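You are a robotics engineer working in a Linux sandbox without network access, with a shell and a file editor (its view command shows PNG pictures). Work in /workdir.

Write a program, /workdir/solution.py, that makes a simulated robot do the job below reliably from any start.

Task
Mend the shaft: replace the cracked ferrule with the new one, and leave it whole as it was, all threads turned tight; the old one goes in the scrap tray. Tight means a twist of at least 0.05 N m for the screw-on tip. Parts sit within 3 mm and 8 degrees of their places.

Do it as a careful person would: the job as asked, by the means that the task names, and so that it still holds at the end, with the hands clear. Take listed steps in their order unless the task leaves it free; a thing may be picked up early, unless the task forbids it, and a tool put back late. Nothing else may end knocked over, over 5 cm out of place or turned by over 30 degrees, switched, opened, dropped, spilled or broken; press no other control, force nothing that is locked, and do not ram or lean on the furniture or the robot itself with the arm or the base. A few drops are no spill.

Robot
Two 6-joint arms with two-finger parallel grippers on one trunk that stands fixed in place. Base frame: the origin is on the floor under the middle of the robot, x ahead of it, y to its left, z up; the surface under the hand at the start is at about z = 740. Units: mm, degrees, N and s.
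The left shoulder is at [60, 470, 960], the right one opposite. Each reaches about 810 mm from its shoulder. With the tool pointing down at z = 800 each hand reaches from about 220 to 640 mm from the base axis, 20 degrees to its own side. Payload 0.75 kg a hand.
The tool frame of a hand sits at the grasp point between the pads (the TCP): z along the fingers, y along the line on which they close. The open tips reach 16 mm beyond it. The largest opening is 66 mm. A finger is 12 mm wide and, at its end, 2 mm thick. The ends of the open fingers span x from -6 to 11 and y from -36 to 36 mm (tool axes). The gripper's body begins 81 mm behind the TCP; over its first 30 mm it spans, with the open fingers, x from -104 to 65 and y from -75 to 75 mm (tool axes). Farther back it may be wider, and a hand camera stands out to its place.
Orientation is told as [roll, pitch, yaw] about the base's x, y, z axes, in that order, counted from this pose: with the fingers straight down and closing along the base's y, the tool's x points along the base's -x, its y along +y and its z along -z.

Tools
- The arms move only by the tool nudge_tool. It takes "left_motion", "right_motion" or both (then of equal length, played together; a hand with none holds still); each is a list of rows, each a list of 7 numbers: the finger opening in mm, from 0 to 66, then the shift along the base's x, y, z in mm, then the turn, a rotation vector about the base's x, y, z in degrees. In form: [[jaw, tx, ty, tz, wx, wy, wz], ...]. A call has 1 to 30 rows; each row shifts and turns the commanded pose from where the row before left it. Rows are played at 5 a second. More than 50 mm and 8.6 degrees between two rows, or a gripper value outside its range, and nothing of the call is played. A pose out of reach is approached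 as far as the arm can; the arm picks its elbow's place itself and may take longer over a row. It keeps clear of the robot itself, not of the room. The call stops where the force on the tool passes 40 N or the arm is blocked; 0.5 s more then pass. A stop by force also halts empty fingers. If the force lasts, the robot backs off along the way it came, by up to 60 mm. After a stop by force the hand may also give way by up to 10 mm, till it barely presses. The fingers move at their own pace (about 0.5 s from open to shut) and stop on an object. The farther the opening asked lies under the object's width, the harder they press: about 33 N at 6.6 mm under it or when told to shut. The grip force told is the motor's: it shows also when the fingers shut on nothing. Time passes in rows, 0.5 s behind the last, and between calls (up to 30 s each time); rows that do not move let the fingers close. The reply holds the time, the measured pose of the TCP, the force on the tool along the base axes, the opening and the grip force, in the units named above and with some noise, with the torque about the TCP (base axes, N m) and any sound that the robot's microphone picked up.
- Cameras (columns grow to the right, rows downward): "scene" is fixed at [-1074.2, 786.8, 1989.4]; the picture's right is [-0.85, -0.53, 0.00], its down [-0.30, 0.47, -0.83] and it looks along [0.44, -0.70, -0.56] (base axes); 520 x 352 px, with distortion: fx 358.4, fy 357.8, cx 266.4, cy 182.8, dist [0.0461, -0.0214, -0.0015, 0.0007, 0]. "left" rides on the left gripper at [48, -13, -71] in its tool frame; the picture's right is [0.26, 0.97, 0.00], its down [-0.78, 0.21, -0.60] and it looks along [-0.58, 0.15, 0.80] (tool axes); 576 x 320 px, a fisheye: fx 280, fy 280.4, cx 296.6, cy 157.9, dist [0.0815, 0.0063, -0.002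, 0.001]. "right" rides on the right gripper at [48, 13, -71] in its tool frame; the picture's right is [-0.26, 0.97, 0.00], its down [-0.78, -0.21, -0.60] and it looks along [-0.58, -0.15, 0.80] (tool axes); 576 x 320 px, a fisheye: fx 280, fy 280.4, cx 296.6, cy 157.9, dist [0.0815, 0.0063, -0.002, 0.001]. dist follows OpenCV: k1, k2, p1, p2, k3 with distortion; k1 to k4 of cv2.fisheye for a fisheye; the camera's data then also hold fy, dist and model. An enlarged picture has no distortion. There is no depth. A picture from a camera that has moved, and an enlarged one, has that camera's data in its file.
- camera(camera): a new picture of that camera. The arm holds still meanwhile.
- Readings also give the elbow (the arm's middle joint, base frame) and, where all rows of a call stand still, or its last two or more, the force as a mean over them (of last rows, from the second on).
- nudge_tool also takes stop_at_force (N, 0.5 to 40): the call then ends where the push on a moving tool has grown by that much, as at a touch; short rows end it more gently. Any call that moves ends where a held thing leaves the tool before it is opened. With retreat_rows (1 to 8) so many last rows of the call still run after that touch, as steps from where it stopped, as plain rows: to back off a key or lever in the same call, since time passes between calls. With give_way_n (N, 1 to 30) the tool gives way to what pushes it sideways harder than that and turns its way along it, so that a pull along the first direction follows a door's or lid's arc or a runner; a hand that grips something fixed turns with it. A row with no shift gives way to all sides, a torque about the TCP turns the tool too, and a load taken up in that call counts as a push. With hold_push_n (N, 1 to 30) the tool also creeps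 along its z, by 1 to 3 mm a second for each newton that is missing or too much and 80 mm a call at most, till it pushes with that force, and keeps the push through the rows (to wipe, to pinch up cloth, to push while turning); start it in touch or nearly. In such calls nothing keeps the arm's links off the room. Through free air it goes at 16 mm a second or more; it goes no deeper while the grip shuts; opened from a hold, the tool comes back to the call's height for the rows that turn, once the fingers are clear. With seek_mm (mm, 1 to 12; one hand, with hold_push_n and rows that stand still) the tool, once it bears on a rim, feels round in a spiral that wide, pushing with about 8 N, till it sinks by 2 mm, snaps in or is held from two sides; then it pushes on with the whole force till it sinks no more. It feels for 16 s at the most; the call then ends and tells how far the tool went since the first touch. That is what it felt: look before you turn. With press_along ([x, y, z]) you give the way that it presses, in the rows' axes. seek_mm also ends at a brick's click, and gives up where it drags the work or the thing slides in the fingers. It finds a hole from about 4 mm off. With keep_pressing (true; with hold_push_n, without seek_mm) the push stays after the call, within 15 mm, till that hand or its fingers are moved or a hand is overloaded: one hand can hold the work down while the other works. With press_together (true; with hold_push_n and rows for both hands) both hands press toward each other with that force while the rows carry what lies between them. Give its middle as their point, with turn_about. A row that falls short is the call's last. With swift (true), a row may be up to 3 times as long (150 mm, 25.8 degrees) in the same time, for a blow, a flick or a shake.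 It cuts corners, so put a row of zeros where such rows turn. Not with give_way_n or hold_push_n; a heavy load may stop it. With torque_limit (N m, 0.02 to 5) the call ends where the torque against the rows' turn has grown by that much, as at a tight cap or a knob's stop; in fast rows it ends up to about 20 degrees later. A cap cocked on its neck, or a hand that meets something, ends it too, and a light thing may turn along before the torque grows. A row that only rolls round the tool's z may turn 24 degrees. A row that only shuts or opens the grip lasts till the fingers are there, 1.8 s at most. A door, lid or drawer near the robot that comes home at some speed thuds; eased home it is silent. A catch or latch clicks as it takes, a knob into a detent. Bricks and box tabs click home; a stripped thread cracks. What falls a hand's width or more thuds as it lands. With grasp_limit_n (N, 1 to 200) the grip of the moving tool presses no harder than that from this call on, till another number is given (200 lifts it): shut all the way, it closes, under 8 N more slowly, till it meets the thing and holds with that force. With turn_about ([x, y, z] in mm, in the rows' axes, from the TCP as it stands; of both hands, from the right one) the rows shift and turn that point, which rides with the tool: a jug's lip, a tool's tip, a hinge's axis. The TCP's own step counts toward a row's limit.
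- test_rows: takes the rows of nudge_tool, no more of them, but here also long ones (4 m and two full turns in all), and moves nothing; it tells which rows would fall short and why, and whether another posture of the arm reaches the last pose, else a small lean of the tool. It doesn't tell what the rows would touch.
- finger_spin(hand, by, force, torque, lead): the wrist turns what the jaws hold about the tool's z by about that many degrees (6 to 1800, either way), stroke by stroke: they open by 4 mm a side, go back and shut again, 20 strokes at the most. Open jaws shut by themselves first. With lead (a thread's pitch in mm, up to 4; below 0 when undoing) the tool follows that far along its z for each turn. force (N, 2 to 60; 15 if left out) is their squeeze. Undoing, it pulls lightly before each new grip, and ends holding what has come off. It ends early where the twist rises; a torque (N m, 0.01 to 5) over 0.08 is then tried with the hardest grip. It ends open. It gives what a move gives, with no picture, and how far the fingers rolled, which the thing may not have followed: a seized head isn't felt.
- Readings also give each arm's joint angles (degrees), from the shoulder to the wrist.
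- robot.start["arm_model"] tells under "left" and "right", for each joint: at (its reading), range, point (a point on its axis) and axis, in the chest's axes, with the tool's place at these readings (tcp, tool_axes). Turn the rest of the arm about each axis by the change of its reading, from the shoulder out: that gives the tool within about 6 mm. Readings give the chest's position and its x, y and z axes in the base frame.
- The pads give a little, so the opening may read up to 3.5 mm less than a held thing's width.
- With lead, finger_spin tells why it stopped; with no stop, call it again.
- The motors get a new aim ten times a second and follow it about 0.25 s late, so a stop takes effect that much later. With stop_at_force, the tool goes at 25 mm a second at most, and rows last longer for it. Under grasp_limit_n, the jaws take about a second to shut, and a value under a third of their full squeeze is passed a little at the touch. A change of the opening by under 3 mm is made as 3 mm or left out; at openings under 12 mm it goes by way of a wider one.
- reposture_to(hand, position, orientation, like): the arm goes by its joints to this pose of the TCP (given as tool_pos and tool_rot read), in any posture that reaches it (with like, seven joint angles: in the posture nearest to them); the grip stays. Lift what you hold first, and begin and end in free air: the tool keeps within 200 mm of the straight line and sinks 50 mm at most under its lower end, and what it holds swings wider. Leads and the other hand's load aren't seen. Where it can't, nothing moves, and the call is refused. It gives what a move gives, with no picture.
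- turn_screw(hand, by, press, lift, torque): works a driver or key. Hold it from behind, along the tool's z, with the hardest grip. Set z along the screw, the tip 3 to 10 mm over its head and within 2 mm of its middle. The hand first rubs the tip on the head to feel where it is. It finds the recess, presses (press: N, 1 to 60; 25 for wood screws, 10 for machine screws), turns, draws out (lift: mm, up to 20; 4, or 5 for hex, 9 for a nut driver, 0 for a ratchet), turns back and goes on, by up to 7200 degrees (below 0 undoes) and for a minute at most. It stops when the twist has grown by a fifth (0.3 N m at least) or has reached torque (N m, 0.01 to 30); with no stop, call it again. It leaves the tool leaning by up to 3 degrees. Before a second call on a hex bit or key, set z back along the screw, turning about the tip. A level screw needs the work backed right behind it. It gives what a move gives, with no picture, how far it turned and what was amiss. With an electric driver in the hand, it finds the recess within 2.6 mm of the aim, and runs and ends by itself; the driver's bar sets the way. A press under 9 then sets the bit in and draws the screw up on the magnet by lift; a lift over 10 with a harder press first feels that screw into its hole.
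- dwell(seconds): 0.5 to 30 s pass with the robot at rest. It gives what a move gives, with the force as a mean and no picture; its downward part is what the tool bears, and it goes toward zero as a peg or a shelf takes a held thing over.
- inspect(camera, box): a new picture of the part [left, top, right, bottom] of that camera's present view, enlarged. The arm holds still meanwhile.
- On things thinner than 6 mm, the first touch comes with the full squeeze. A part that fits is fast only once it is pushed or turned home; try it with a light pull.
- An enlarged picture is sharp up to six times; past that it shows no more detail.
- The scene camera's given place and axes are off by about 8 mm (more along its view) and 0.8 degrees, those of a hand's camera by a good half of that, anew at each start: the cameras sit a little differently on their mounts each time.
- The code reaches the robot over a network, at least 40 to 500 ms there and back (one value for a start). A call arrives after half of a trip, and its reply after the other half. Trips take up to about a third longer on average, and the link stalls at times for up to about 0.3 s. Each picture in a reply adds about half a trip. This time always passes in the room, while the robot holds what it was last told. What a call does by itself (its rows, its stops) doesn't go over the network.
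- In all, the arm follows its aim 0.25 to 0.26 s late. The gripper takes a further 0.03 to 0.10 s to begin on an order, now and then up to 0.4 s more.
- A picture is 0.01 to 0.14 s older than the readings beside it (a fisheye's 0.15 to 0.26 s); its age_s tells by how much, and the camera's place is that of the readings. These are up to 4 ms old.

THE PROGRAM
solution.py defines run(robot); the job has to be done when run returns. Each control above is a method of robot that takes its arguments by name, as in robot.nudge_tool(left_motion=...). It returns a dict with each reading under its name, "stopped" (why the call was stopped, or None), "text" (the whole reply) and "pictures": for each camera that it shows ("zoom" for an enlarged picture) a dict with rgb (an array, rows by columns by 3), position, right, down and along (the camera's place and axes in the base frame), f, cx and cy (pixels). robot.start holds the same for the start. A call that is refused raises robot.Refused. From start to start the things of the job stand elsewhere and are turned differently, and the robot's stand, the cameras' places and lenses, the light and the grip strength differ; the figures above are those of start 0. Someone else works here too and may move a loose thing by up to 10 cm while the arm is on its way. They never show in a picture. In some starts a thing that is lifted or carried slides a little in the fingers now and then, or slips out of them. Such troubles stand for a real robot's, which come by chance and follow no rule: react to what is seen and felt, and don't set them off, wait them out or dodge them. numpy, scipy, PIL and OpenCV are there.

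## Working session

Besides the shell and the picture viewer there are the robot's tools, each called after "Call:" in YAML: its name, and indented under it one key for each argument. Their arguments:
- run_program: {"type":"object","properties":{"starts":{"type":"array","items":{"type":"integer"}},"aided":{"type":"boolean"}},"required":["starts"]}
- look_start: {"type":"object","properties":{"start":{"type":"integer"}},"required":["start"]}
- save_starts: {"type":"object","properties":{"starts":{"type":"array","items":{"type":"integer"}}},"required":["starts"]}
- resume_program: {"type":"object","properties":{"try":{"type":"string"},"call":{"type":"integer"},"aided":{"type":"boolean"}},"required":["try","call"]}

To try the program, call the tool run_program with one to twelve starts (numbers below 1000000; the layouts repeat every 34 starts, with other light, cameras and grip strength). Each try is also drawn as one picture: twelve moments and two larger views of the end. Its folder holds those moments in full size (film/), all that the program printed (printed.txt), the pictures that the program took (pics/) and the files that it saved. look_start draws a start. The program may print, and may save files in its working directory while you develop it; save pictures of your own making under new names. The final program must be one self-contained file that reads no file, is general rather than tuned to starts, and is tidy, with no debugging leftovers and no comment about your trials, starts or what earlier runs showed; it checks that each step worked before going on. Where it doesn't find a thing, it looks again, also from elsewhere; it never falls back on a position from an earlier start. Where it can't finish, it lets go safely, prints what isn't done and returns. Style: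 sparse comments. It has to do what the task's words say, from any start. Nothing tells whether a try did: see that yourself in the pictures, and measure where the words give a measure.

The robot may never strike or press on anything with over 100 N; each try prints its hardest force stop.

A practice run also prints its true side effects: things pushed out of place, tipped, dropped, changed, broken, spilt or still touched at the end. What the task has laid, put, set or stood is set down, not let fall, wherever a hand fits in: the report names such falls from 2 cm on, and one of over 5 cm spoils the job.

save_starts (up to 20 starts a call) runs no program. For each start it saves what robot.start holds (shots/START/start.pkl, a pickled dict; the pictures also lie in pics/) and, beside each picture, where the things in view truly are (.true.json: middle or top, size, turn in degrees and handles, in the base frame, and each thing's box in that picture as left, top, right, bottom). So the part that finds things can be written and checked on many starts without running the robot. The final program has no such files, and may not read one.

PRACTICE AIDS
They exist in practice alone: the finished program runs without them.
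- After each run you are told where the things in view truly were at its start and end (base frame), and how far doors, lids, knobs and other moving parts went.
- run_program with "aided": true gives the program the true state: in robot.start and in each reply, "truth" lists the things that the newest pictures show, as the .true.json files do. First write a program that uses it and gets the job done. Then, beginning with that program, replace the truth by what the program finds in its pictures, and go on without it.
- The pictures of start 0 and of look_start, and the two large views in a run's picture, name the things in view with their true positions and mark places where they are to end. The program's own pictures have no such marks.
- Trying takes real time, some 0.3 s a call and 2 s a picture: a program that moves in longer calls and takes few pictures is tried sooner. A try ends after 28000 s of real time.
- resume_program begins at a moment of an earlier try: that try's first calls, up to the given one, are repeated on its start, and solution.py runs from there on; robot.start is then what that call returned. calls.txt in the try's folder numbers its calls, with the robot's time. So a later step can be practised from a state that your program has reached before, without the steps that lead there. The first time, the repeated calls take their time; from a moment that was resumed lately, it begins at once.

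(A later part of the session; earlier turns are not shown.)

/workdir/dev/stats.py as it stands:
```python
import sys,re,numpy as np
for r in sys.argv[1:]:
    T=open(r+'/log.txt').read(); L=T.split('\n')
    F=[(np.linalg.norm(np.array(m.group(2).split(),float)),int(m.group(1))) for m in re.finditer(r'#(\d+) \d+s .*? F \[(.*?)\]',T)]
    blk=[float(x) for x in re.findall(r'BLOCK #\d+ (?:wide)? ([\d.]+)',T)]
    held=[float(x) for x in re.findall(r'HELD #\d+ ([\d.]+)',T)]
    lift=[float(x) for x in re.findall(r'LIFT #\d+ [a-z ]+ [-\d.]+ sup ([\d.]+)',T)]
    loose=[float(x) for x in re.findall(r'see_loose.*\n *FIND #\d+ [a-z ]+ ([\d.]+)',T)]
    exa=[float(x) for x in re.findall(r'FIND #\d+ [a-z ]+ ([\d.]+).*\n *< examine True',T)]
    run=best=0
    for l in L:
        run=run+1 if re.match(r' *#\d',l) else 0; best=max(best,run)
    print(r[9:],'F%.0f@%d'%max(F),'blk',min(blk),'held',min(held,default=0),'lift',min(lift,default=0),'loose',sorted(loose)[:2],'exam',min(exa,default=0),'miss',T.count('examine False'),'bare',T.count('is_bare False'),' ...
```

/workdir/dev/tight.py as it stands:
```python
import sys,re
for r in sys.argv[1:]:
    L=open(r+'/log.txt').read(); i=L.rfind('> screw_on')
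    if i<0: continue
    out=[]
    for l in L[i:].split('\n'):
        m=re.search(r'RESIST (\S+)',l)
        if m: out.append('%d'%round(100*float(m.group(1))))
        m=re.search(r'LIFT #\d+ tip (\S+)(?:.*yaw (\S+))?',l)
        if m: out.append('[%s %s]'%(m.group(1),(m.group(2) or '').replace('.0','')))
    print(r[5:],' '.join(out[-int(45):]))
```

Call:
run_program:
  starts: [8,14,15,16,18,20,21,23,24,26]
  aided: true

```text
start 8: the program ran to its end; ended at 769 s after 438 calls; force stops 0; side effects: none; picture: runs/031_start8/film.png
truly, at the start (base frame, mm): new ferrule middle [429.0, 61.0, 759.0], turned -36.0 degrees; screw-on tip middle [428.0, -145.0, 854.0], turned -90.0 degrees; cracked ferrule middle [428.0, -145.0, 830.0], turned -90.0 degrees; scrap top [312.0, -167.0, 744.0], turned -110.0 degrees; tip parts board middle [378.0, 17.0, 747.0], turned -83.0 degrees; scrap tray middle [312.0, -167.0, 752.0], turned -110.0 degrees; green tip tin middle [388.0, 250.0, 749.0], turned -90.0 degrees; ferrule leaflet middle [615.0, -63.0, 873.0], turned -82.0 degrees; card box right front ear middle [311.0, 352.0, 741.0], turned to -0.0 degrees (shut 90.0, open 0.0)
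truly, at the end (base frame, mm): new ferrule middle [428.0, -145.0, 830.0], turned -125.0 degrees; brass collar middle [428.0, -145.0, 844.0], turned -114.0 degrees; screw-on tip middle [428.0, -145.0, 854.0], turned 126.0 degrees; cracked ferrule middle [311.0, -172.0, 754.0], turned 2.0 degrees; scrap top [312.0, -167.0, 744.0], turned -110.0 degrees; card box wall top middle [288.0, 460.0, 741.0], turned to -0.0 degrees (shut 90.0, open 0.0); card box inner wall middle [264.0, 460.0, 741.0], turned to 0.0 degrees (shut 90.0, open 0.0); card box front wall middle [313.0, 460.0, 741.0], turned to -0.0 degrees (shut 90.0, open 0.0); card box right front ear middle [311.0, 352.0, 741.0], turned to -0.0 degrees (shut 90.0, open 0.0); card box middle [401.0, 460.0, 741.0], turned -90.0 degrees; card box right side middle [401.0, 352.0, 741.0], turned to 0.0 degrees (shut 90.0, open 0.0); card box left front ear middle [311.0, 568.0, 741.0], turned to -0.0 degrees (shut 90.0, open 0.0); card box left side middle [402.0, 568.0, 741.0], turned to 0.0 degrees (shut 90.0, open 0.0); green tip tin middle [388.0, 250.0, 749.0], turned -90.0 degrees; card box back wall middle [490.0, 460.0, 741.0], turned to -0.0 degrees (shut 90.0, open 0.0); card box right back ear middle [489.0, 352.0, 741.0], turned to 0.0 degrees (shut 90.0, open 0.0)
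truly, parts that move: card box right front ear turns from 90 (shut) to 0 (open) degrees: -0 at the start, -0 to -0 on the way, -0 at the end; card box right side turns from 90 (shut) to 0 (open) degrees: 0 at the start, 0 to 0 on the way, 0 at the end; card box right back ear turns from 90 (shut) to 0 (open) degrees: 0 at the start, 0 to 0 on the way, 0 at the end; card box front wall turns from 90 (shut) to 0 (open) degrees: -0 at the start, -0 to -0 on the way, -0 at the end; card box wall top turns from 90 (shut) to 0 (open) degrees: -0 at the start, -0 to -0 on the way, -0 at the end; card box inner wall turns from 90 (shut) to 0 (open) degrees: 0 at the start, 0 to 0 on the way, 0 at the end; card box right lid wing turns from 90 (shut) to 0 (open) degrees: 0 at the start, 0 to 0 on the way, 0 at the end; card box left front ear turns from 90 (shut) to 0 (open) degrees: -0 at the start, -0 to -0 on the way, -0 at the end
#287 trouble: the fingers missed the tip
The shaft is mended and the cracked ferrule is in the scrap tray.
calls 438 sim 768.4 cpu 23

start 14: the program ran to its end; ended at 1042 s after 517 calls; force stops 0; side effects: none; picture: runs/031_start14/film.png
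truly, at the start (base frame, mm): new ferrule middle [308.0, 164.0, 759.0], turned 66.0 degrees; brass collar middle [428.0, -45.0, 844.0], turned -90.0 degrees; screw-on tip middle [428.0, -45.0, 854.0], turned -90.0 degrees; cracked ferrule middle [428.0, -45.0, 830.0], turned -90.0 degrees; scrap top [345.0, -153.0, 744.0], turned -121.0 degrees; tip parts board middle [315.0, 111.0, 747.0], turned -62.0 degrees; scrap tray middle [345.0, -153.0, 752.0], turned -121.0 degrees; ferrule leaflet middle [600.0, 81.0, 873.0], turned -92.0 degrees; green tip tin middle [388.0, 350.0, 749.0], turned -90.0 degrees; card box right front ear middle [311.0, 452.0, 741.0], turned to -0.0 degrees (shut 90.0, open 0.0); card box right side middle [401.0, 452.0, 741.0], turned to 0.0 degrees (shut 90.0, open 0.0)
truly, at the end (base frame, mm): new ferrule middle [428.0, -45.0, 830.0], turned 10.0 degrees; brass collar middle [428.0, -45.0, 844.0], turned -32.0 degrees; screw-on tip middle [428.0, -45.0, 854.0], turned -91.0 degrees; cracked ferrule middle [346.0, -154.0, 754.0], turned -165.0 degrees; scrap top [345.0, -152.0, 744.0], turned -121.0 degrees; card box right front ear middle [311.0, 452.0, 741.0], turned to -0.0 degrees (shut 90.0, open 0.0); green tip tin middle [388.0, 350.0, 749.0], turned -90.0 degrees; card box right side middle [401.0, 452.0, 741.0], turned to 0.0 degrees (shut 90.0, open 0.0); card box wall top middle [288.0, 560.0, 741.0], turned to -0.0 degrees (shut 90.0, open 0.0); card box inner wall middle [264.0, 560.0, 741.0], turned to 0.0 degrees (shut 90.0, open 0.0); card box front wall middle [313.0, 560.0, 741.0], turned to -0.0 degrees (shut 90.0, open 0.0); card box middle [401.0, 560.0, 741.0], turned -90.0 degrees; card box right back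 ear middle [489.0, 452.0, 741.0], turned to 0.0 degrees (shut 90.0, open 0.0); card box left front ear middle [311.0, 668.0, 741.0], turned to -0.0 degrees (shut 90.0, open 0.0); card box back wall middle [490.0, 560.0, 741.0], turned to -0.0 degrees (shut 90.0, open 0.0); scrap tray middle [345.0, -152.0, 752.0], turned -121.0 degrees
truly, parts that move: card box right front ear turns from 90 (shut) to 0 (open) degrees: -0 at the start, -0 to -0 on the way, -0 at the end; card box right side turns from 90 (shut) to 0 (open) degrees: 0 at the start, 0 to 0 on the way, 0 at the end; card box right back ear turns from 90 (shut) to 0 (open) degrees: 0 at the start, 0 to 0 on the way, 0 at the end; card box wall top turns from 90 (shut) to 0 (open) degrees: -0 at the start, -0 to -0 on the way, -0 at the end; card box inner wall turns from 90 (shut) to 0 (open) degrees: 0 at the start, 0 to 0 on the way, 0 at the end; card box front wall turns from 90 (shut) to 0 (open) degrees: -0 at the start, -0 to -0 on the way, -0 at the end; card box left front ear turns from 90 (shut) to 0 (open) degrees: -0 at the start, -0 to -0 on the way, -0 at the end; card box back wall turns from 90 (shut) to 0 (open) degrees: -0 at the start, -0 to -0 on the way, -0 at the end
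The shaft is mended and the cracked ferrule is in the scrap tray.
calls 517 sim 1041.7 cpu 22

start 15: the program ran to its end; ended at 714 s after 470 calls; force stops 0; side effects: none; picture: runs/031_start15/film.png
truly, at the start (base frame, mm): new ferrule middle [478.0, 92.0, 750.0], turned -179.0 degrees; screw-on tip middle [428.0, -45.0, 854.0], turned -90.0 degrees; cracked ferrule middle [428.0, -45.0, 830.0], turned -90.0 degrees; scrap top [339.0, -176.0, 744.0], turned -68.0 degrees; tip parts board middle [327.0, 70.0, 747.0], turned -118.0 degrees; green tip tin middle [388.0, 350.0, 749.0], turned -90.0 degrees; scrap tray middle [339.0, -176.0, 752.0], turned -68.0 degrees; ferrule leaflet middle [662.0, 4.0, 873.0], turned -77.0 degrees; card box right front ear middle [311.0, 452.0, 741.0], turned to -0.0 degrees (shut 90.0, open 0.0); card box right side middle [401.0, 452.0, 741.0], turned to 0.0 degrees (shut 90.0, open 0.0)
truly, at the end (base frame, mm): new ferrule middle [428.0, -45.0, 830.0], turned 30.0 degrees; brass collar middle [428.0, -45.0, 844.0], turned 179.0 degrees; screw-on tip middle [428.0, -45.0, 854.0], turned 124.0 degrees; cracked ferrule middle [341.0, -177.0, 754.0], turned -105.0 degrees; scrap top [339.0, -176.0, 744.0], turned -68.0 degrees; card box inner wall middle [264.0, 560.0, 741.0], turned to 0.0 degrees (shut 90.0, open 0.0); card box right side middle [401.0, 452.0, 741.0], turned to 0.0 degrees (shut 90.0, open 0.0); card box front wall middle [313.0, 560.0, 741.0], turned to -0.0 degrees (shut 90.0, open 0.0); card box middle [401.0, 560.0, 741.0], turned -90.0 degrees; scrap tray middle [339.0, -176.0, 752.0], turned -68.0 degrees; card box back wall middle [490.0, 560.0, 741.0], turned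 to -0.0 degrees (shut 90.0, open 0.0)
truly, parts that move: card box right front ear turns from 90 (shut) to 0 (open) degrees: -0 at the start, -0 to -0 on the way, -0 at the end; card box right side turns from 90 (shut) to 0 (open) degrees: 0 at the start, 0 to 0 on the way, 0 at the end; card box right back ear turns from 90 (shut) to 0 (open) degrees: 0 at the start, 0 to 0 on the way, 0 at the end; card box wall top turns from 90 (shut) to 0 (open) degrees: -0 at the start, -0 to -0 on the way, -0 at the end; card box inner wall turns from 90 (shut) to 0 (open) degrees: 0 at the start, 0 to 0 on the way, 0 at the end; card box front wall turns from 90 (shut) to 0 (open) degrees: -0 at the start, -0 to -0 on the way, -0 at the end; card box back wall turns from 90 (shut) to 0 (open) degrees: -0 at the start, -0 to -0 on the way, -0 at the end; card box left front ear turns from 90 (shut) to 0 (open) degrees: -0 at the start, -0 to -0 on the way, -0 at the end
The shaft is mended and the cracked ferrule is in the scrap tray.
calls 470 sim 714.1 cpu 22

start 16: the program ran to its end; ended at 814 s after 428 calls; force stops 0; side effects: none; picture: runs/031_start16/film.png
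truly, at the start (base frame, mm): new ferrule middle [293.0, 125.0, 750.0], turned 37.0 degrees; screw-on tip middle [428.0, 105.0, 854.0], turned -90.0 degrees; cracked ferrule middle [428.0, 105.0, 830.0], turned -90.0 degrees; scrap top [449.0, 9.0, 744.0], turned 0.0 degrees; tip parts board middle [326.0, 282.0, 747.0], turned -100.0 degrees; scrap tray middle [449.0, 9.0, 752.0], turned 0.0 degrees
truly, at the end (base frame, mm): new ferrule middle [428.0, 105.0, 830.0], turned 81.0 degrees; brass collar middle [428.0, 105.0, 844.0], turned -84.0 degrees; screw-on tip middle [428.0, 105.0, 854.0], turned 117.0 degrees; cracked ferrule middle [456.0, 9.0, 754.0], turned -50.0 degrees; scrap top [449.0, 9.0, 744.0], turned 0.0 degrees; green tip tin middle [388.0, 500.0, 749.0], turned -90.0 degrees; tip parts board middle [326.0, 282.0, 747.0], turned -100.0 degrees; card box right front ear middle [311.0, 602.0, 741.0], turned to -0.0 degrees (shut 90.0, open 0.0); card box right side middle [401.0, 602.0, 741.0], turned to 0.0 degrees (shut 90.0, open 0.0); card box right back ear middle [489.0, 602.0, 741.0], turned to 0.0 degrees (shut 90.0, open 0.0); card box front wall middle [313.0, 710.0, 741.0], turned to -0.0 degrees (shut 90.0, open 0.0); card box wall top middle [288.0, 710.0, 741.0], turned to -0.0 degrees (shut 90.0, open 0.0); card box inner wall middle [264.0, 710.0, 741.0], turned to 0.0 degrees (shut 90.0, open 0.0); card box middle [401.0, 710.0, 741.0], turned -90.0 degrees
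truly, parts that move: card box right side turns from 90 (shut) to 0 (open) degrees: 0 at the start, 0 to 0 on the way, 0 at the end; card box right back ear turns from 90 (shut) to 0 (open) degrees: 0 at the start, 0 to 0 on the way, 0 at the end; card box right front ear turns from 90 (shut) to 0 (open) degrees: -0 at the start, -0 to -0 on the way, -0 at the end; card box right lid wing turns from 90 (shut) to 0 (open) degrees: 0 at the start, 0 to 0 on the way, 0 at the end; card box front wall turns from 90 (shut) to 0 (open) degrees: -0 at the start, -0 to -0 on the way, -0 at the end; card box wall top turns from 90 (shut) to 0 (open) degrees: -0 at the start, -0 to -0 on the way, -0 at the end; card box inner wall turns from 90 (shut) to 0 (open) degrees: 0 at the start, 0 to 0 on the way, 0 at the end
The shaft is mended and the cracked ferrule is in the scrap tray.
calls 428 sim 814.2 cpu 20

start 18: the program ran to its end; ended at 659 s after 435 calls; force stops 0; side effects: none; picture: runs/031_start18/film.png
truly, at the start (base frame, mm): new ferrule middle [500.0, 16.0, 750.0], turned -72.0 degrees; brass collar middle [428.0, -45.0, 844.0], turned -90.0 degrees; screw-on tip middle [428.0, -45.0, 854.0], turned -90.0 degrees; cracked ferrule middle [428.0, -45.0, 830.0], turned -90.0 degrees; scrap top [348.0, -92.0, 744.0], turned 7.0 degrees; tip parts board middle [334.0, 98.0, 747.0], turned -85.0 degrees; scrap tray middle [348.0, -92.0, 752.0], turned 7.0 degrees; green tip tin middle [388.0, 350.0, 749.0], turned -90.0 degrees; ferrule leaflet middle [663.0, 10.0, 873.0], turned -80.0 degrees; card box right front ear middle [311.0, 452.0, 741.0], turned to -0.0 degrees (shut 90.0, open 0.0); card box right side middle [401.0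, 452.0, 741.0], turned to 0.0 degrees (shut 90.0, open 0.0); card box right back ear middle [489.0, 452.0, 741.0], turned to 0.0 degrees (shut 90.0, open 0.0)
truly, at the end (base frame, mm): new ferrule middle [428.0, -45.0, 830.0], turned -102.0 degrees; brass collar middle [428.0, -45.0, 844.0], turned -64.0 degrees; screw-on tip middle [428.0, -45.0, 854.0], turned 102.0 degrees; cracked ferrule middle [353.0, -92.0, 754.0], turned -44.0 degrees; scrap top [349.0, -92.0, 744.0], turned 7.0 degrees; card box right front ear middle [311.0, 452.0, 741.0], turned to -0.0 degrees (shut 90.0, open 0.0); green tip tin middle [388.0, 350.0, 749.0], turned -90.0 degrees; card box right side middle [401.0, 452.0, 741.0], turned to 0.0 degrees (shut 90.0, open 0.0); card box wall top middle [288.0, 560.0, 741.0], turned to -0.0 degrees (shut 90.0, open 0.0); card box inner wall middle [264.0, 560.0, 741.0], turned to 0.0 degrees (shut 90.0, open 0.0); card box front wall middle [313.0, 560.0, 741.0], turned to -0.0 degrees (shut 90.0, open 0.0); card box middle [401.0, 560.0, 741.0], turned -90.0 degrees; card box right back ear middle [489.0, 452.0, 741.0], turned to 0.0 degrees (shut 90.0, open 0.0); card box left front ear middle [311.0, 668.0, 741.0], turned to -0.0 degrees (shut 90.0, open 0.0); card box back wall middle [490.0, 560.0, 741.0], turned to -0.0 degrees (shut 90.0, open 0.0); card box left side middle [401.0, 668.0, 741.0], turned to 0.0 degrees (shut 90.0, open 0.0)
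truly, parts that move: card box right front ear turns from 90 (shut) to 0 (open) degrees: -0 at the start, -0 to -0 on the way, -0 at the end; card box right side turns from 90 (shut) to 0 (open) degrees: 0 at the start, 0 to 0 on the way, 0 at the end; card box right back ear turns from 90 (shut) to 0 (open) degrees: 0 at the start, 0 to 0 on the way, 0 at the end; card box wall top turns from 90 (shut) to 0 (open) degrees: -0 at the start, -0 to -0 on the way, -0 at the end; card box inner wall turns from 90 (shut) to 0 (open) degrees: 0 at the start, 0 to 0 on the way, 0 at the end; card box front wall turns from 90 (shut) to 0 (open) degrees: -0 at the start, -0 to -0 on the way, -0 at the end; card box left front ear turns from 90 (shut) to 0 (open) degrees: -0 at the start, -0 to -0 on the way, -0 at the end; card box back wall turns from 90 (shut) to 0 (open) degrees: -0 at the start, -0 to -0 on the way, -0 at the end
#133 trouble: the collar slipped out of the fingers
The shaft is mended and the cracked ferrule is in the scrap tray.
calls 435 sim 659.1 cpu 24

start 20: the program ran to its end; ended at 663 s after 415 calls; force stops 0; side effects: none; picture: runs/031_start20/film.png
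truly, at the start (base frame, mm): new ferrule middle [334.0, 198.0, 759.0], turned 53.0 degrees; brass collar middle [428.0, 105.0, 844.0], turned -90.0 degrees; screw-on tip middle [428.0, 105.0, 854.0], turned -90.0 degrees; cracked ferrule middle [428.0, 105.0, 830.0], turned -90.0 degrees; scrap top [374.0, -47.0, 744.0], turned -117.0 degrees; tip parts board middle [344.0, 243.0, 747.0], turned -75.0 degrees; scrap tray middle [374.0, -47.0, 752.0], turned -117.0 degrees; ferrule leaflet middle [655.0, 201.0, 873.0], turned -107.0 degrees; green tip tin middle [388.0, 500.0, 749.0], turned -90.0 degrees; card box right side middle [402.0, 602.0, 741.0], turned to 0.0 degrees (shut 90.0, open 0.0); card box right front ear middle [311.0, 602.0, 741.0], turned to -0.0 degrees (shut 90.0, open 0.0); card box right back ear middle [489.0, 602.0, 741.0], turned to 0.0 degrees (shut 90.0, open 0.0)
truly, at the end (base frame, mm): new ferrule middle [428.0, 105.0, 830.0], turned 97.0 degrees; screw-on tip middle [428.0, 105.0, 854.0], turned 114.0 degrees; cracked ferrule middle [375.0, -49.0, 754.0], turned -75.0 degrees; scrap top [374.0, -47.0, 744.0], turned -117.0 degrees; green tip tin middle [388.0, 500.0, 749.0], turned -90.0 degrees; tip parts board middle [344.0, 243.0, 747.0], turned -75.0 degrees; card box right side middle [402.0, 602.0, 741.0], turned to 0.0 degrees (shut 90.0, open 0.0); card box right back ear middle [489.0, 602.0, 741.0], turned to 0.0 degrees (shut 90.0, open 0.0); card box right lid wing middle [575.0, 612.0, 741.0], turned to 0.0 degrees (shut 90.0, open 0.0)
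truly, parts that move: card box right side turns from 90 (shut) to 0 (open) degrees: 0 at the start, 0 to 0 on the way, 0 at the end; card box right front ear turns from 90 (shut) to 0 (open) degrees: -0 at the start, -0 to -0 on the way, -0 at the end; card box right back ear turns from 90 (shut) to 0 (open) degrees: 0 at the start, 0 to 0 on the way, 0 at the end; card box right lid wing turns from 90 (shut) to 0 (open) degrees: 0 at the start, 0 to 0 on the way, 0 at the end
The shaft is mended and the cracked ferrule is in the scrap tray.
calls 415 sim 663.4 cpu 19

start 21: the program ran to its end; ended at 1070 s after 610 calls; force stops 0; side effects: none; picture: runs/031_start21/film.png
truly, at the start (base frame, mm): new ferrule middle [369.0, 180.0, 759.0], turned -143.0 degrees; brass collar middle [378.0, 5.0, 844.0], turned -90.0 degrees; screw-on tip middle [378.0, 5.0, 854.0], turned -90.0 degrees; cracked ferrule middle [378.0, 5.0, 830.0], turned -90.0 degrees; scrap top [390.0, -142.0, 744.0], turned -77.0 degrees; tip parts board middle [384.0, 189.0, 747.0], turned -124.0 degrees; scrap tray middle [390.0, -142.0, 752.0], turned -77.0 degrees; green tip tin middle [338.0, 400.0, 749.0], turned -90.0 degrees; ferrule leaflet middle [643.0, 32.0, 873.0], turned -79.0 degrees; card box right side middle [352.0, 502.0, 741.0], turned to 0.0 degrees (shut 90.0, open 0.0); card box right back ear middle [439.0, 502.0, 741.0], turned to 0.0 degrees (shut 90.0, open 0.0); card box right front ear middle [261.0, 502.0, 741.0], turned to -0.0 degrees (shut 90.0, open 0.0)
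truly, at the end (base frame, mm): new ferrule middle [378.0, 5.0, 830.0], turned -158.0 degrees; brass collar middle [378.0, 4.0, 844.0], turned -91.0 degrees; screw-on tip middle [378.0, 5.0, 854.0], turned -99.0 degrees; cracked ferrule middle [393.0, -147.0, 754.0], turned -74.0 degrees; scrap top [390.0, -142.0, 744.0], turned -77.0 degrees; green tip tin middle [338.0, 400.0, 749.0], turned -90.0 degrees; card box right front ear middle [261.0, 502.0, 741.0], turned to -0.0 degrees (shut 90.0, open 0.0); card box right side middle [352.0, 502.0, 741.0], turned to 0.0 degrees (shut 90.0, open 0.0); card box front wall middle [263.0, 610.0, 741.0], turned to -0.0 degrees (shut 90.0, open 0.0); card box wall top middle [238.0, 610.0, 741.0], turned to -0.0 degrees (shut 90.0, open 0.0); card box inner wall middle [214.0, 610.0, 741.0], turned to 0.0 degrees (shut 90.0, open 0.0); card box middle [352.0, 610.0, 741.0], turned -90.0 degrees; tip parts board middle [384.0, 189.0, 747.0], turned -124.0 degrees; card box back wall middle [440.0, 610.0, 741.0], turned to -0.0 degrees (shut 90.0, open 0.0); card box right lid wing middle [525.0, 512.0, 741.0], turned to 0.0 degrees (shut 90.0, open 0.0); scrap tray middle [390.0, -142.0, 752.0], turned -77.0 degrees
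truly, parts that move: card box right side turns from 90 (shut) to 0 (open) degrees: 0 at the start, 0 to 0 on the way, 0 at the end; card box right back ear turns from 90 (shut) to 0 (open) degrees: 0 at the start, 0 to 0 on the way, 0 at the end; card box right front ear turns from 90 (shut) to 0 (open) degrees: -0 at the start, -0 to -0 on the way, -0 at the end; card box right lid wing turns from 90 (shut) to 0 (open) degrees: 0 at the start, 0 to 0 on the way, 0 at the end; card box back wall turns from 90 (shut) to 0 (open) degrees: -0 at the start, -0 to -0 on the way, -0 at the end; card box front wall turns from 90 (shut) to 0 (open) degrees: -0 at the start, -0 to -0 on the way, -0 at the end; card box wall top turns from 90 (shut) to 0 (open) degrees: -0 at the start, -0 to -0 on the way, -0 at the end; card box inner wall turns from 90 (shut) to 0 (open) degrees: 0 at the start, 0 to 0 on the way, 0 at the end
#328 trouble: the new ferrule is no longer where it was
The shaft is mended and the cracked ferrule is in the scrap tray.
calls 610 sim 1070.1 cpu 31

start 23: the program ran to its end; ended at 581 s after 388 calls; force stops 0; side effects: none; picture: runs/031_start23/film.png
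truly, at the start (base frame, mm): new ferrule middle [326.0, -56.0, 750.0], turned -94.0 degrees; brass collar middle [378.0, -95.0, 844.0], turned -90.0 degrees; screw-on tip middle [378.0, -95.0, 854.0], turned -90.0 degrees; cracked ferrule middle [378.0, -95.0, 830.0], turned -90.0 degrees; scrap top [356.0, -256.0, 744.0], turned -64.0 degrees; tip parts board middle [362.0, 86.0, 747.0], turned -74.0 degrees; scrap tray middle [356.0, -256.0, 752.0], turned -64.0 degrees; green tip tin middle [338.0, 300.0, 749.0], turned -90.0 degrees; tip press leaflet middle [698.0, -603.0, 1253.0], turned -90.0 degrees; ferrule leaflet middle [658.0, -36.0, 873.0], turned -71.0 degrees
truly, at the end (base frame, mm): new ferrule middle [378.0, -95.0, 830.0], turned -47.0 degrees; brass collar middle [378.0, -95.0, 844.0], turned -121.0 degrees; screw-on tip middle [378.0, -95.0, 854.0], turned 121.0 degrees; cracked ferrule middle [357.0, -256.0, 754.0], turned -105.0 degrees; scrap top [356.0, -256.0, 744.0], turned -64.0 degrees; card box right front ear middle [261.0, 402.0, 741.0], turned to -0.0 degrees (shut 90.0, open 0.0); card box right side middle [351.0, 402.0, 741.0], turned to 0.0 degrees (shut 90.0, open 0.0); card box front wall middle [263.0, 510.0, 741.0], turned to -0.0 degrees (shut 90.0, open 0.0); card box wall top middle [238.0, 510.0, 741.0], turned to -0.0 degrees (shut 90.0, open 0.0); card box inner wall middle [214.0, 510.0, 741.0], turned to 0.0 degrees (shut 90.0, open 0.0); green tip tin middle [338.0, 300.0, 749.0], turned -90.0 degrees; card box middle [352.0, 510.0, 741.0], turned -90.0 degrees; scrap tray middle [356.0, -256.0, 752.0], turned -64.0 degrees; card box right back ear middle [439.0, 402.0, 741.0], turned to 0.0 degrees (shut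 90.0, open 0.0); card box back wall middle [440.0, 510.0, 741.0], turned to -0.0 degrees (shut 90.0, open 0.0); card box left front ear middle [261.0, 618.0, 741.0], turned to -0.0 degrees (shut 90.0, open 0.0)
truly, parts that move: card box right side turns from 90 (shut) to 0 (open) degrees: 0 at the start, 0 to 0 on the way, 0 at the end; card box right front ear turns from 90 (shut) to 0 (open) degrees: -0 at the start, -0 to -0 on the way, -0 at the end; card box front wall turns from 90 (shut) to 0 (open) degrees: -0 at the start, -0 to -0 on the way, -0 at the end; card box wall top turns from 90 (shut) to 0 (open) degrees: -0 at the start, -0 to -0 on the way, -0 at the end; card box right back ear turns from 90 (shut) to 0 (open) degrees: 0 at the start, 0 to 0 on the way, 0 at the end; card box right lid wing turns from 90 (shut) to 0 (open) degrees: 0 at the start, 0 to 0 on the way, 0 at the end; card box inner wall turns from 90 (shut) to 0 (open) degrees: 0 at the start, 0 to 0 on the way, 0 at the end; card box back wall turns from 90 (shut) to 0 (open) degrees: -0 at the start, -0 to -0 on the way, -0 at the end
The shaft is mended and the cracked ferrule is in the scrap tray.
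calls 388 sim 581.2 cpu 19

start 24: the program ran to its end; ended at 768 s after 463 calls; force stops 0; side effects: none; picture: runs/031_start24/film.png
truly, at the start (base frame, mm): new ferrule middle [528.0, 169.0, 750.0], turned -154.0 degrees; scrap top [381.0, -97.0, 744.0], turned -64.0 degrees; scrap tray middle [381.0, -97.0, 752.0], turned -64.0 degrees; tip parts board middle [328.0, 222.0, 747.0], turned -77.0 degrees; green tip tin middle [388.0, 450.0, 749.0], turned -90.0 degrees
truly, at the end (base frame, mm): new ferrule middle [428.0, 55.0, 830.0], turned 161.0 degrees; screw-on tip middle [428.0, 55.0, 854.0], turned 113.0 degrees; cracked ferrule middle [385.0, -100.0, 754.0], turned -105.0 degrees; scrap top [381.0, -97.0, 744.0], turned -64.0 degrees; green tip tin middle [388.0, 450.0, 749.0], turned -90.0 degrees; card box right front ear middle [311.0, 552.0, 741.0], turned to -0.0 degrees (shut 90.0, open 0.0); card box right side middle [401.0, 552.0, 741.0], turned to 0.0 degrees (shut 90.0, open 0.0); tip parts board middle [328.0, 222.0, 747.0], turned -77.0 degrees; card box inner wall middle [264.0, 660.0, 741.0], turned to 0.0 degrees (shut 90.0, open 0.0); card box front wall middle [313.0, 660.0, 741.0], turned to -0.0 degrees (shut 90.0, open 0.0); card box right back ear middle [489.0, 552.0, 741.0], turned to 0.0 degrees (shut 90.0, open 0.0); card box middle [401.0, 660.0, 741.0], turned -90.0 degrees; card box back wall middle [490.0, 660.0, 741.0], turned to -0.0 degrees (shut 90.0, open 0.0)
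truly, parts that move: card box right back ear turns from 90 (shut) to 0 (open) degrees: 0 at the start, 0 to 0 on the way, 0 at the end; card box right lid wing turns from 90 (shut) to 0 (open) degrees: 0 at the start, 0 to 0 on the way, 0 at the end; card box right side turns from 90 (shut) to 0 (open) degrees: 0 at the start, 0 to 0 on the way, 0 at the end; card box right front ear turns from 90 (shut) to 0 (open) degrees: -0 at the start, -0 to -0 on the way, -0 at the end; card box back wall turns from 90 (shut) to 0 (open) degrees: -0 at the start, -0 to -0 on the way, -0 at the end; card box inner wall turns from 90 (shut) to 0 (open) degrees: 0 at the start, 0 to 0 on the way, 0 at the end; card box front wall turns from 90 (shut) to 0 (open) degrees: -0 at the start, -0 to -0 on the way, -0 at the end
#249 trouble: the collar slipped out of the fingers
The shaft is mended and the cracked ferrule is in the scrap tray.
calls 463 sim 767.4 cpu 22

start 26: the program ran to its end; ended at 691 s after 389 calls; force stops 0; side effects: none; picture: runs/031_start26/film.png
truly, at the start (base frame, mm): new ferrule middle [354.0, 98.0, 759.0], turned 163.0 degrees; scrap top [387.0, -84.0, 744.0], turned -61.0 degrees; scrap tray middle [387.0, -84.0, 752.0], turned -61.0 degrees; tip parts board middle [292.0, 112.0, 747.0], turned -93.0 degrees; green tip tin middle [388.0, 450.0, 749.0], turned -90.0 degrees
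truly, at the end (base frame, mm): new ferrule middle [428.0, 55.0, 830.0], turned 103.0 degrees; brass collar middle [428.0, 55.0, 844.0], turned -92.0 degrees; screw-on tip middle [428.0, 55.0, 854.0], turned 133.0 degrees; cracked ferrule middle [391.0, -87.0, 754.0], turned -105.0 degrees; scrap top [387.0, -84.0, 744.0], turned -61.0 degrees; green tip tin middle [388.0, 450.0, 749.0], turned -90.0 degrees; card box right front ear middle [311.0, 552.0, 741.0], turned to -0.0 degrees (shut 90.0, open 0.0); card box right side middle [402.0, 552.0, 741.0], turned to 0.0 degrees (shut 90.0, open 0.0); card box inner wall middle [264.0, 660.0, 741.0], turned to 0.0 degrees (shut 90.0, open 0.0); card box wall top middle [288.0, 660.0, 741.0], turned to -0.0 degrees (shut 90.0, open 0.0); card box front wall middle [313.0, 660.0, 741.0], turned to -0.0 degrees (shut 90.0, open 0.0); card box right back ear middle [489.0, 552.0, 741.0], turned to 0.0 degrees (shut 90.0, open 0.0); card box middle [402.0, 660.0, 741.0], turned -90.0 degrees; tip parts board middle [292.0, 112.0, 747.0], turned -93.0 degrees
truly, parts that move: card box right front ear turns from 90 (shut) to 0 (open) degrees: -0 at the start, -0 to -0 on the way, -0 at the end; card box right side turns from 90 (shut) to 0 (open) degrees: 0 at the start, 0 to 0 on the way, 0 at the end; card box right back ear turns from 90 (shut) to 0 (open) degrees: 0 at the start, 0 to 0 on the way, 0 at the end; card box right lid wing turns from 90 (shut) to 0 (open) degrees: 0 at the start, 0 to 0 on the way, 0 at the end; card box inner wall turns from 90 (shut) to 0 (open) degrees: 0 at the start, 0 to 0 on the way, 0 at the end; card box wall top turns from 90 (shut) to 0 (open) degrees: -0 at the start, -0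 to -0 on the way, -0 at the end; card box front wall turns from 90 (shut) to 0 (open) degrees: -0 at the start, -0 to -0 on the way, -0 at the end
The shaft is mended and the cracked ferrule is in the scrap tray.
calls 389 sim 690.9 cpu 19
```

```bash
cd /workdir; python3 dev/stats.py runs/031_*; python3 dev/tight.py runs/031_* | cut -c1-220; cat dev/lg.sh dev/sk.sh
```

```text
start14 F22@264 blk 0.79 held 0.58 lift 0.67 loose [0.66, 0.7] exam 0.81 miss 0 bare 0 run 9 low ['0.1', '0.8', '-0.5', '7.9', '-1.1'] chk ['0.0', '-0.0', '-0.1']
start15 F11@342 blk 0.75 held 0.71 lift 0.79 loose [0.58, 0.64] exam 0.68 miss 0 bare 0 run 11 low ['0.9', '-0.6', '0.1', '0.1', '6.2', '0.3', '-1.4'] chk ['0.0', '-0.3', '0.3']
start16 F10@317 blk 0.69 held 0.66 lift 0.72 loose [0.67, 0.78] exam 0.85 miss 0 bare 0 run 9 low ['-0.8', '-0.4', '-1.0', '-0.3', '0.0', '-0.0', '-1.5'] chk ['0.0', '0.0', '-0.1']
start18 F13@236 blk 0.72 held 0.71 lift 0.55 loose [0.53, 0.6] exam 0.68 miss 1 bare 0 run 9 low ['-0.2', '0.4', '7.7', '0.1', '-1.0'] chk ['-0.0', '-0.2', '0.3']
start20 F9@117 blk 0.78 held 0.67 lift 0.72 loose [0.66, 0.7] exam 0.81 miss 0 bare 0 run 8 low ['0.2', '-0.0', '-0.3', '0.0', '-1.4'] chk ['0.0', '-0.3', '-0.1']
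start21 F11@190 blk 0.75 held 0.55 lift 0.66 loose [0.09, 0.54] exam 0.83 miss 0 bare 0 run 8 low ['0.7', '1.1', '0.9', '-1.1', '-0.1', '-0.6'] chk ['0.1', '0.1', '0.4']
start23 F13@209 blk 0.82 held 0.68 lift 0.64 loose [0.49, 0.74] exam 0.73 miss 0 bare 0 run 8 low ['-0.2', '-0.0', '-1.1', '7.3', '0.4', '-0.8'] chk ['0.0', '0.0', '0.5']
start24 F12@95 blk 0.76 held 0.6 lift 0.79 loose [0.62, 0.67] exam 0.76 miss 0 bare 0 run 9 low ['0.0', '0.1', '-0.3', '-0.0', '0.0', '-1.3'] chk ['0.0', '-0.4', '0.0']
start26 F8@317 blk 0.77 held 0.64 lift 0.71 loose [0.63, 0.67] exam 0.85 miss 0 bare 0 run 8 low ['-0.4', '-0.6', '0.3', '-1.4'] chk ['0.0', '-0.3', '-0.1']
start8 F8@340 blk 0.71 held 0.63 lift 0.7 loose [0.64, 0.69] exam 0.75 miss 1 bare 0 run 8 low ['-0.4', '0.0', '0.2', '0.1', '-0.2', '0.0', '-0.9'] chk ['0.0', '0.0', '-0.0']
031_start14 -3 -2 -1 1 [1.04 167] 4 -2 -3 1 0 0 [0.71 46] -1 -2 -4 -4 2 1 [0.55 -73] -2 2 2 0 -2 3 [0.24 163] -2 3 5 -1 -4 2 [-0.19 44] 1 -4 -4 0 -1 2 [-0.2 -75] 11 10 13 14 [-0.19 -91]
031_start15 -1 0 -4 0 -2 0 -2 2 1 1 0 1 [0.63 -89] -1 1 1 -4 -3 1 -1 -2 -2 -3 -2 -1 [0.25 38] -1 -1 1 4 2 0 2 -1 6 -2 -2 2 [-0.15 170] 3 9 13 11 13 [0.3 124]
031_start16 1 [3.83 12] 2 [3.33 133] -1 [2.79 -108] -2 [2.19 13] 3 [1.69 133] 4 [1.18 -107] 2 2 5 1 3 0 3 5 2 1 0 3 [0.7 19] -2 -4 1 -2 1 0 -1 0 5 2 0 1 [0.11 141] 6 8 11 10 11 11 [-0.15 117]
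031_start18 -1 -2 -3 3 0 4 2 -2 2 1 -1 [0.94 -92] 1 2 -2 3 2 2 1 -2 1 4 0 4 [0.63 34] 4 -1 3 1 0 5 2 2 6 2 2 2 [0.03 162] 3 4 14 10 15 10 [0.39 102]
031_start20 2 1 1 4 -2 5 0 1 -1 1 [1.03 -102] 0 -3 2 1 2 2 -1 2 1 1 -4 -1 [0.43 25] 0 2 3 2 2 3 2 3 3 1 2 7 [-0.08 152] 4 10 6 8 10 13 13 [-0.17 114]
031_start21 -4 -2 0 3 [1.05 156] -2 0 0 -2 3 0 [0.79 36] 2 2 2 -3 0 -2 [0.55 -82] 1 -2 1 -2 -2 -2 [0.24 157] -4 -2 0 1 -2 -4 [0.03 38] 3 0 0 -5 2 2 [-0.13 -81] 10 12 12 10 [0.44 -99]
031_start23 [4.29 -101] 3 [3.84 20] 2 [3.22 143] 2 [2.79 -98] -1 [2.29 23] -1 [1.87 144] 0 [1.29 -96] 0 1 1 -1 -2 3 0 3 -2 3 -2 3 [0.81 30] 4 1 -1 -3 -1 -1 0 1 2 1 1 2 [0.27 157] 5 10 10 12 10 [0.52 121]
031_start24 1 2 0 0 -1 2 2 4 1 1 1 0 [0.9 -102] 1 0 0 -1 0 3 1 -1 1 0 4 2 [0.38 23] 5 -2 -2 -1 0 2 2 0 3 -2 0 1 [-0.11 149] 5 11 11 12 15 [0.02 113]
031_start26 [3.79 40] -2 [3.49 164] -3 [3.04 -74] 2 [2.35 46] 2 [1.83 165] 1 [1.38 -74] 3 -1 3 2 4 0 4 1 0 1 -2 4 [0.61 52] -2 3 -2 2 3 6 1 5 1 -1 0 1 [-0.01 177] 0 12 7 11 8 7 10 [-0.13 133]
031_start8 [4.31 -101] 1 [3.75 20] 0 [3.25 140] -3 [2.71 -99] 0 [2.33 21] 2 [1.62 141] 2 [1.08 -98] 0 2 -1 5 -1 1 3 0 3 3 2 0 [0.56 26] 5 -1 -1 5 0 2 3 4 0 3 1 0 [0.05 151] 9 7 14 11 10 [-0.04 126]
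#!/bin/bash
# lg.sh run from to : log between call numbers
awk -v a=$2 -v b=$3 '{ if (match($0,/^ *#[0-9]+/)) { n=substr($0,RSTART,RLENGTH); gsub(/[ #]/,"",n); n+=0 } if (n>=a && n<=b) print }' /workdir/runs/$1/log.txt | sed 's/, dtype=float32//; s/array//; s/  */ /g; s/\[ /[/g; s/ \]/]/g' | cut -c1-200
#!/bin/bash
# sk.sh run from to : skeleton of the log
/workdir/dev/lg.sh $1 ${2:-0} ${3:-9999} | grep -v '^ *#' | grep -v 'BLOCK\|swing_back\|< is_bare\|> is_bare\|< survey\|> survey\|< map_bench\|> map_bench'
```

```bash
cd /workdir && dev/lg.sh 031_start8 272 305 2>&1 | cut -c1-200 | head -80
```

```text
 #272 487s r [3.49 3.43 129.02] y45 l4.5 F [0.7 -0.1 -1.8] M [0.05, -0.06, -0.02] g 23.1 0.1 
 > check_shaft collar
 #273 489s r [3.2 2.99 155.2] y45 l4.5 F [-0.5 -0.5 -3.1] M [0.09, -0.05, -0.02] g 23.1 0.0 
 #274 491s r [2.2 -19.01 156.85] y42 l30.0 F [2.51 2.11 -0.27] M [-0.1, 0.04, -0.01] g 50.0 0.0 
 #275 493s r [1.62 -19.44 146.49] y41 l30.0 F [1.6 0.6 1.6] M [-0.09, 0.06, 0.02] g 50.0 0.0 
 BLOCK #276 0.74 [0.49 1.08 -1.24 0. 0.18 -0.02]
 LIFT #276 collar 0.0 sup 0.7 col1 cr0 ERR [0. 0. 0.] tilt 0 yaw -112.0
 < check_shaft 0.0
> fit tip
 > fetch tip [422.9 -151.71 848.] ..
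 > locate tip
 > examine tip [436.33 -260.44 745.56]
 #277 496s r [1.93 -132.97 154.1] y29 l4.2 F [-2.92 -1.52 -0.44] M [0.06, -0.06, -0.01] g 50.0 0.1 
 FIND #278 tip 0.91 [435.94 -261.59 745.02] tilt 0.0 col1 cr0 ERR [0.09 -0.47 -0.98] tilt 0 yaw 14.0
 < examine True
 > pick tip [436.5 -261.02 758.02]
 #279 499s r [13.23 -108.42 154.51] y45 l0.1 F [-2.86 -1.46 -0.12] M [-0.01, -0.09, 0.02] g 39.9 0.0 
 #280 501s r [14.78 -110.01 57.69] y45 l0.1 F [1.2 -0.6 1.7] M [-0.11, 0.11, 0.04] g 39.9 0.1 
 > see_loose tip
 FIND #281 tip 0.86 [435.31 -261.17 745.94] tilt 0.0 col1 cr0 ERR [-0.54 -0.05 -0.06] tilt 0 yaw 14.0
 #282 503s r [15.01 -108.55 23.6] y45 l0.1 F [0. 0.1 2.] M [-0.07, 0.07, 0.02] g 39.9 0.1 
 > see_loose tip
 FIND #283 tip 0.83 [435.23 -260.8 746.88] tilt 0.0 col1 cr0 ERR [-0.62 0.32 0.88] tilt 0 yaw 14.0
 #284 506s r [13.15 -108.52 20.01] y45 l0.1 F [0.93 0.58 1.15] M [-0.05, 0.08, 0.03] g 24.8 0.0 
 #285 508s r [11.47 -108.95 5.1] y45 l-0.4 F [-1.7 -0.4 1.4] M [-0.06, 0.05, 0.0] g 24.8 0.0 
 #286 509s r [13.19 -108.78 3.05] y45 l0.0 F [0.3 -0.5 1.6] M [0.01, 0.14, -0.03] g 24.8 0.1 
 #287 511s r [13.64 -108.36 2.97] y45 l0.2 F [-0.37 -0.55 0.62] M [0.03, -0.09, -0.02] g 0.7 0.0 
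 TROUBLE the fingers missed the tip
> recover tip
 #288 512s r [13.54 -108.36 2.77] y45 l0.2 F [-0.88 -0.97 0.58] M [0.04, -0.09, 0.0] g 22.8 0.1 
 #289 515s r [12.24 -109.21 151.72] y45 l0.1 F [0.1 -0.7 -2.2] M [0.08, -0.07, -0.02] g 22.8 0.0 
 #290 516s r [12.56 -109.62 152.12] y45 l0.1 F [-0.7 -0.2 -1.] M [0.01, 0.04, 0.0] g 22.8 0.1 
 > check_shaft tip
 #291 519s r [2.16 -19.65 155.23] y42 l29.9 F [2.79 2.18 -0.99] M [-0.08, 0.03, 0.02] g 49.7 0.1 
 #292 520s r [2.78 -19.72 145.54] y41 l30.1 F [0.9 0.4 1.5] M [-0.04, 0.11, 0.0] g 49.7 0.1 
 BLOCK #293 0.79 [0.14 0.21 -0.13 0.02 0.11 0.07]
 LIFT #293 tip None sup 0.24 col0 cr1 ERR [39.62 164.96 108.] tilt 0 yaw 11.0
 #294 524s r [14.42 -14.12 153.89] y81 l29.8 F [-2.81 -1.38 -0.28] M [0.01, -0.05, -0.03] g 49.7 0.1 
 #295 526s r [14.26 -14.03 146.59] y82 l29.9 F [0.2 0.9 1.7] M [-0.02, 0.06, 0.06] g 49.7 0.0 
 BLOCK #296 0.74 [-0.09 -1.96 0.33 -0.12 0.17 -0.19]
 LIFT #296 tip None sup 0.15 col0 cr1 ERR [39.62 164.96 108.] tilt 0 yaw 11.0
> fit tip
 > fetch tip [422.9 -151.71 848.] ..
 > locate tip
 > examine tip [435.23 -260.8 746.88]
 #297 530s r [3.97 -131.88 153.8] y29 l4.4 F [3.23 1.16 -0.67] M [0.03, -0.04, 0.0] g 49.7 0.1 
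 FIND #298 tip 0.07 [445.38 -252.26 751.57] tilt 90.0 col0 cr0 ERR [62.1 64.41 5.57] tilt 0 yaw 11.0
 < examine False
 > map_bench 7
 > survey [422.9 -151.71 740.] 300 7
 #299 532s r [2.24 -133.13 153.83] y29 l3.9 F [1.79 0.64 -0.79] M [0.07, -0.08, -0.03] g 65.8 0.0 
 #301 536s r [-134.15 -65.33 245.57] y78 l-22.1 F [-1.92 -2.2 -1.06] M [0.11, -0.06, -0.02] g 65.8 0.1 
 #303 539s r [-139.18 55.93 244.31] y29 l-22.0 F [-3.23 -3.56 -1.5] M [0.03, -0.09, 0.0] g 65.8 0.1 
 #305 543s r [-133.02 -4.74 245.45] y84 l-21.8 F [2.39 3.83 0.78] M [-0.07, 0.09, -0.01] g 65.8 0.1 
```

```bash
cd /workdir && dev/lg.sh 031_start14 256 272 | cut -c1-170; echo ------; grep -n "< lower" runs/031_start14/log.txt; grep -n -B22 -A12 "< lower 7.9\|< lower 7.8" runs/031_start14/log.txt | sed 's/  */ /g' | cut -c1-170
```

```text
 #256 536s r [4.44 1.78 128.31] y15 l34.4 F [-0.1 -0.7 0.4] M [0.07, 0.02, 0.02] g 12.1 17.5 
 #257 538s r [5. 1.45 128.55] y15 l34.5 F [0.8 1.6 -0.7] M [0.06, 0.03, 0.04] g 12.1 17.5 
 > lower [432.56 -58.96 878.81] 1.5 5.5
 #258 539s r [4.67 0.88 127.48] y15 l34.5 F [0. 1.3 0.4] M [-0.06, 0.0, -0.02] g 12.1 17.9 
 #259 540s r [4.99 1.17 127.09] y15 l34.5 F [-1.7 -0.6 1.7] M [-0.05, 0.05, -0.04] g 12.1 17.4 
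 #260 542s r [5.17 1.92 126.92] y15 l34.7 F [0. -0.8 1.] M [-0.09, -0.03, -0.04] g 12.1 17.6 
 #261 544s r [4.39 0.33 122.09] y15 l34.4 F [-0.6 -0.5 1.4] M [0.02, -0.04, 0.01] g 12.1 17.3 
 #262 545s r [4.39 0.54 121.71] y15 l34.4 F [-1. -2.9 1.] M [0.02, -0.04, 0.04] g 12.1 17.5 
 #263 547s r [4.66 0.49 120.59] y15 l34.3 F [-1.2 -1.4 1.1] M [-0.03, 0.03, -0.01] g 12.1 17.6 
 #264 552s r [6.56 2.73 108.47] y15 l35.6 F [-8.8 -9.6 17.2] M [-0.24, 0.08, -0.09] g 12.1 17.3 
 > lower [432.56 -58.96 844.81] 1.5 2
 #265 554s r [5.62 1.3 107.78] y15 l34.6 F [2.5 0.9 -2.8] M [0.14, -0.13, 0.1] g 12.1 16.9 
 #266 555s r [5.76 1.45 106.95] y15 l34.6 F [1.8 1.1 1.3] M [0.07, -0.09, 0.0] g 12.1 17.3 
 #267 557s r [5.89 1.39 105.34] y15 l34.6 F [1.5 0.9 1.8] M [-0.05, 0.01, -0.06] g 12.1 17.1 
 #268 558s r [5.74 1.42 104.56] y15 l34.8 F [1.6 1.9 2.1] M [0.01, 0.0, -0.06] g 12.1 17.2 
 #269 560s r [5.5 1.53 102.58] y15 l34.6 F [-1.1 -1.2 0.5] M [0.03, -0.03, 0.05] g 12.1 17.3 
 #270 561s r [5.74 1.55 101.87] y15 l34.8 F [1.5 0.6 1.9] M [-0.02, 0.02, -0.11] g 12.1 17.2 
 #271 563s r [5.82 1.44 100.74] y15 l34.7 F [-0.7 -2.4 1.3] M [0.0, 0.03, -0.02] g 12.1 16.9 
 #272 565s r [5.47 1.38 99.95] y15 l34.8 F [0.8 -0.4 3.7] M [-0.07, -0.05, -0.06] g 12.1 17.2 
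------
229:   < lower 0.12
265:   < lower 0.89
303:   < lower -0.56
377:  < lower 7.95
474:  < lower -1.15
355- #254 534s r [ 4.53 1.86 130.69] y15 l34.4 F [-0.4 1.2 0.4] M [-0.02, 0.0, -0.06] g 12.1 18.1 
356- BLOCK #255 0.85 [ 0.21 -0.08 -1.23 -0.02 0.09 0. ]
357- #256 536s r [ 4.44 1.78 128.31] y15 l34.4 F [-0.1 -0.7 0.4] M [0.07, 0.02, 0.02] g 12.1 17.5 
358- #257 538s r [ 5. 1.45 128.55] y15 l34.5 F [ 0.8 1.6 -0.7] M [0.06, 0.03, 0.04] g 12.1 17.5 
359- > lower [432.56 -58.96 878.81] 1.5 5.5
360- #258 539s r [ 4.67 0.88 127.48] y15 l34.5 F [0. 1.3 0.4] M [-0.06, 0.0, -0.02] g 12.1 17.9 
361- #259 540s r [ 4.99 1.17 127.09] y15 l34.5 F [-1.7 -0.6 1.7] M [-0.05, 0.05, -0.04] g 12.1 17.4 
362- #260 542s r [ 5.17 1.92 126.92] y15 l34.7 F [ 0. -0.8 1. ] M [-0.09, -0.03, -0.04] g 12.1 17.6 
363- #261 544s r [ 4.39 0.33 122.09] y15 l34.4 F [-0.6 -0.5 1.4] M [0.02, -0.04, 0.01] g 12.1 17.3 
364- #262 545s r [ 4.39 0.54 121.71] y15 l34.4 F [-1. -2.9 1. ] M [0.02, -0.04, 0.04] g 12.1 17.5 
365- #263 547s r [ 4.66 0.49 120.59] y15 l34.3 F [-1.2 -1.4 1.1] M [-0.03, 0.03, -0.01] g 12.1 17.6 
366- #264 552s r [ 6.56 2.73 108.47] y15 l35.6 F [-8.8 -9.6 17.2] M [-0.24, 0.08, -0.09] g 12.1 17.3 
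367- > lower [432.56 -58.96 844.81] 1.5 2
368- #265 554s r [ 5.62 1.3 107.78] y15 l34.6 F [ 2.5 0.9 -2.8] M [0.14, -0.13, 0.1] g 12.1 16.9 
369- #266 555s r [ 5.76 1.45 106.95] y15 l34.6 F [1.8 1.1 1.3] M [0.07, -0.09, 0.0] g 12.1 17.3 
370- #267 557s r [ 5.89 1.39 105.34] y15 l34.6 F [1.5 0.9 1.8] M [-0.05, 0.01, -0.06] g 12.1 17.1 
371- #268 558s r [ 5.74 1.42 104.56] y15 l34.8 F [1.6 1.9 2.1] M [0.01, 0.0, -0.06] g 12.1 17.2 
372- #269 560s r [ 5.5 1.53 102.58] y15 l34.6 F [-1.1 -1.2 0.5] M [0.03, -0.03, 0.05] g 12.1 17.3 
373- #270 561s r [ 5.74 1.55 101.87] y15 l34.8 F [1.5 0.6 1.9] M [-0.02, 0.02, -0.11] g 12.1 17.2 
374- #271 563s r [ 5.82 1.44 100.74] y15 l34.7 F [-0.7 -2.4 1.3] M [0.0, 0.03, -0.02] g 12.1 16.9 
375- #272 565s r [ 5.47 1.38 99.95] y15 l34.8 F [ 0.8 -0.4 3.7] M [-0.07, -0.05, -0.06] g 12.1 17.2 
376- #273 567s r [ 5.56 1.6 99.55] y15 l34.7 F [-4.4 -5.3 5.4] M [-0.08, 0.0, -0.07] g 12.1 17.7 
377: < lower 7.95
378- #274 568s r [ 5.17 0.98 95.53] y15 l34.4 F [-1.86 -2.43 1.8 ] M [-0.03, 0.02, -0.06] g 22.9 0.1 
379- #275 570s r [ 3.77 -0.55 127.98] y15 l34.2 F [ 0.2 0.7 -1.6] M [0.06, 0.01, 0.06] g 22.9 0.0 
380- > check_shaft new ferrule
381- #276 572s r [ 2.99 -1.35 153.38] y15 l34.3 F [ 0. -0.2 -2.8] M [0.06, -0.03, 0.05] g 22.9 0.0 
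382- #277 575s r [ -6.01 -19.35 155.8 ] y47 l29.9 F [ 2.45 3.05 -0.86] M [-0.12, 0.05, 0.0] g 49.9 0.1 
383- #278 577s r [ -5.09 -20.66 146.42] y48 l30.1 F [ 0.2 -0.2 1.8] M [-0.03, 0.07, 0.01] g 49.9 0.0 
384- BLOCK #279 0.93 [-0.44 -0.24 0.23 0.28 -0.17 0.13]
385- LIFT #279 new ferrule 0.05 sup 0.83 col1 cr0 ERR [0. 0. 0.05] tilt 0 yaw 11.0
386- < check_shaft 0.05
387-> fit collar
388- > fetch collar [436.57 -57.89 840. ] ..
389- > locate collar
```

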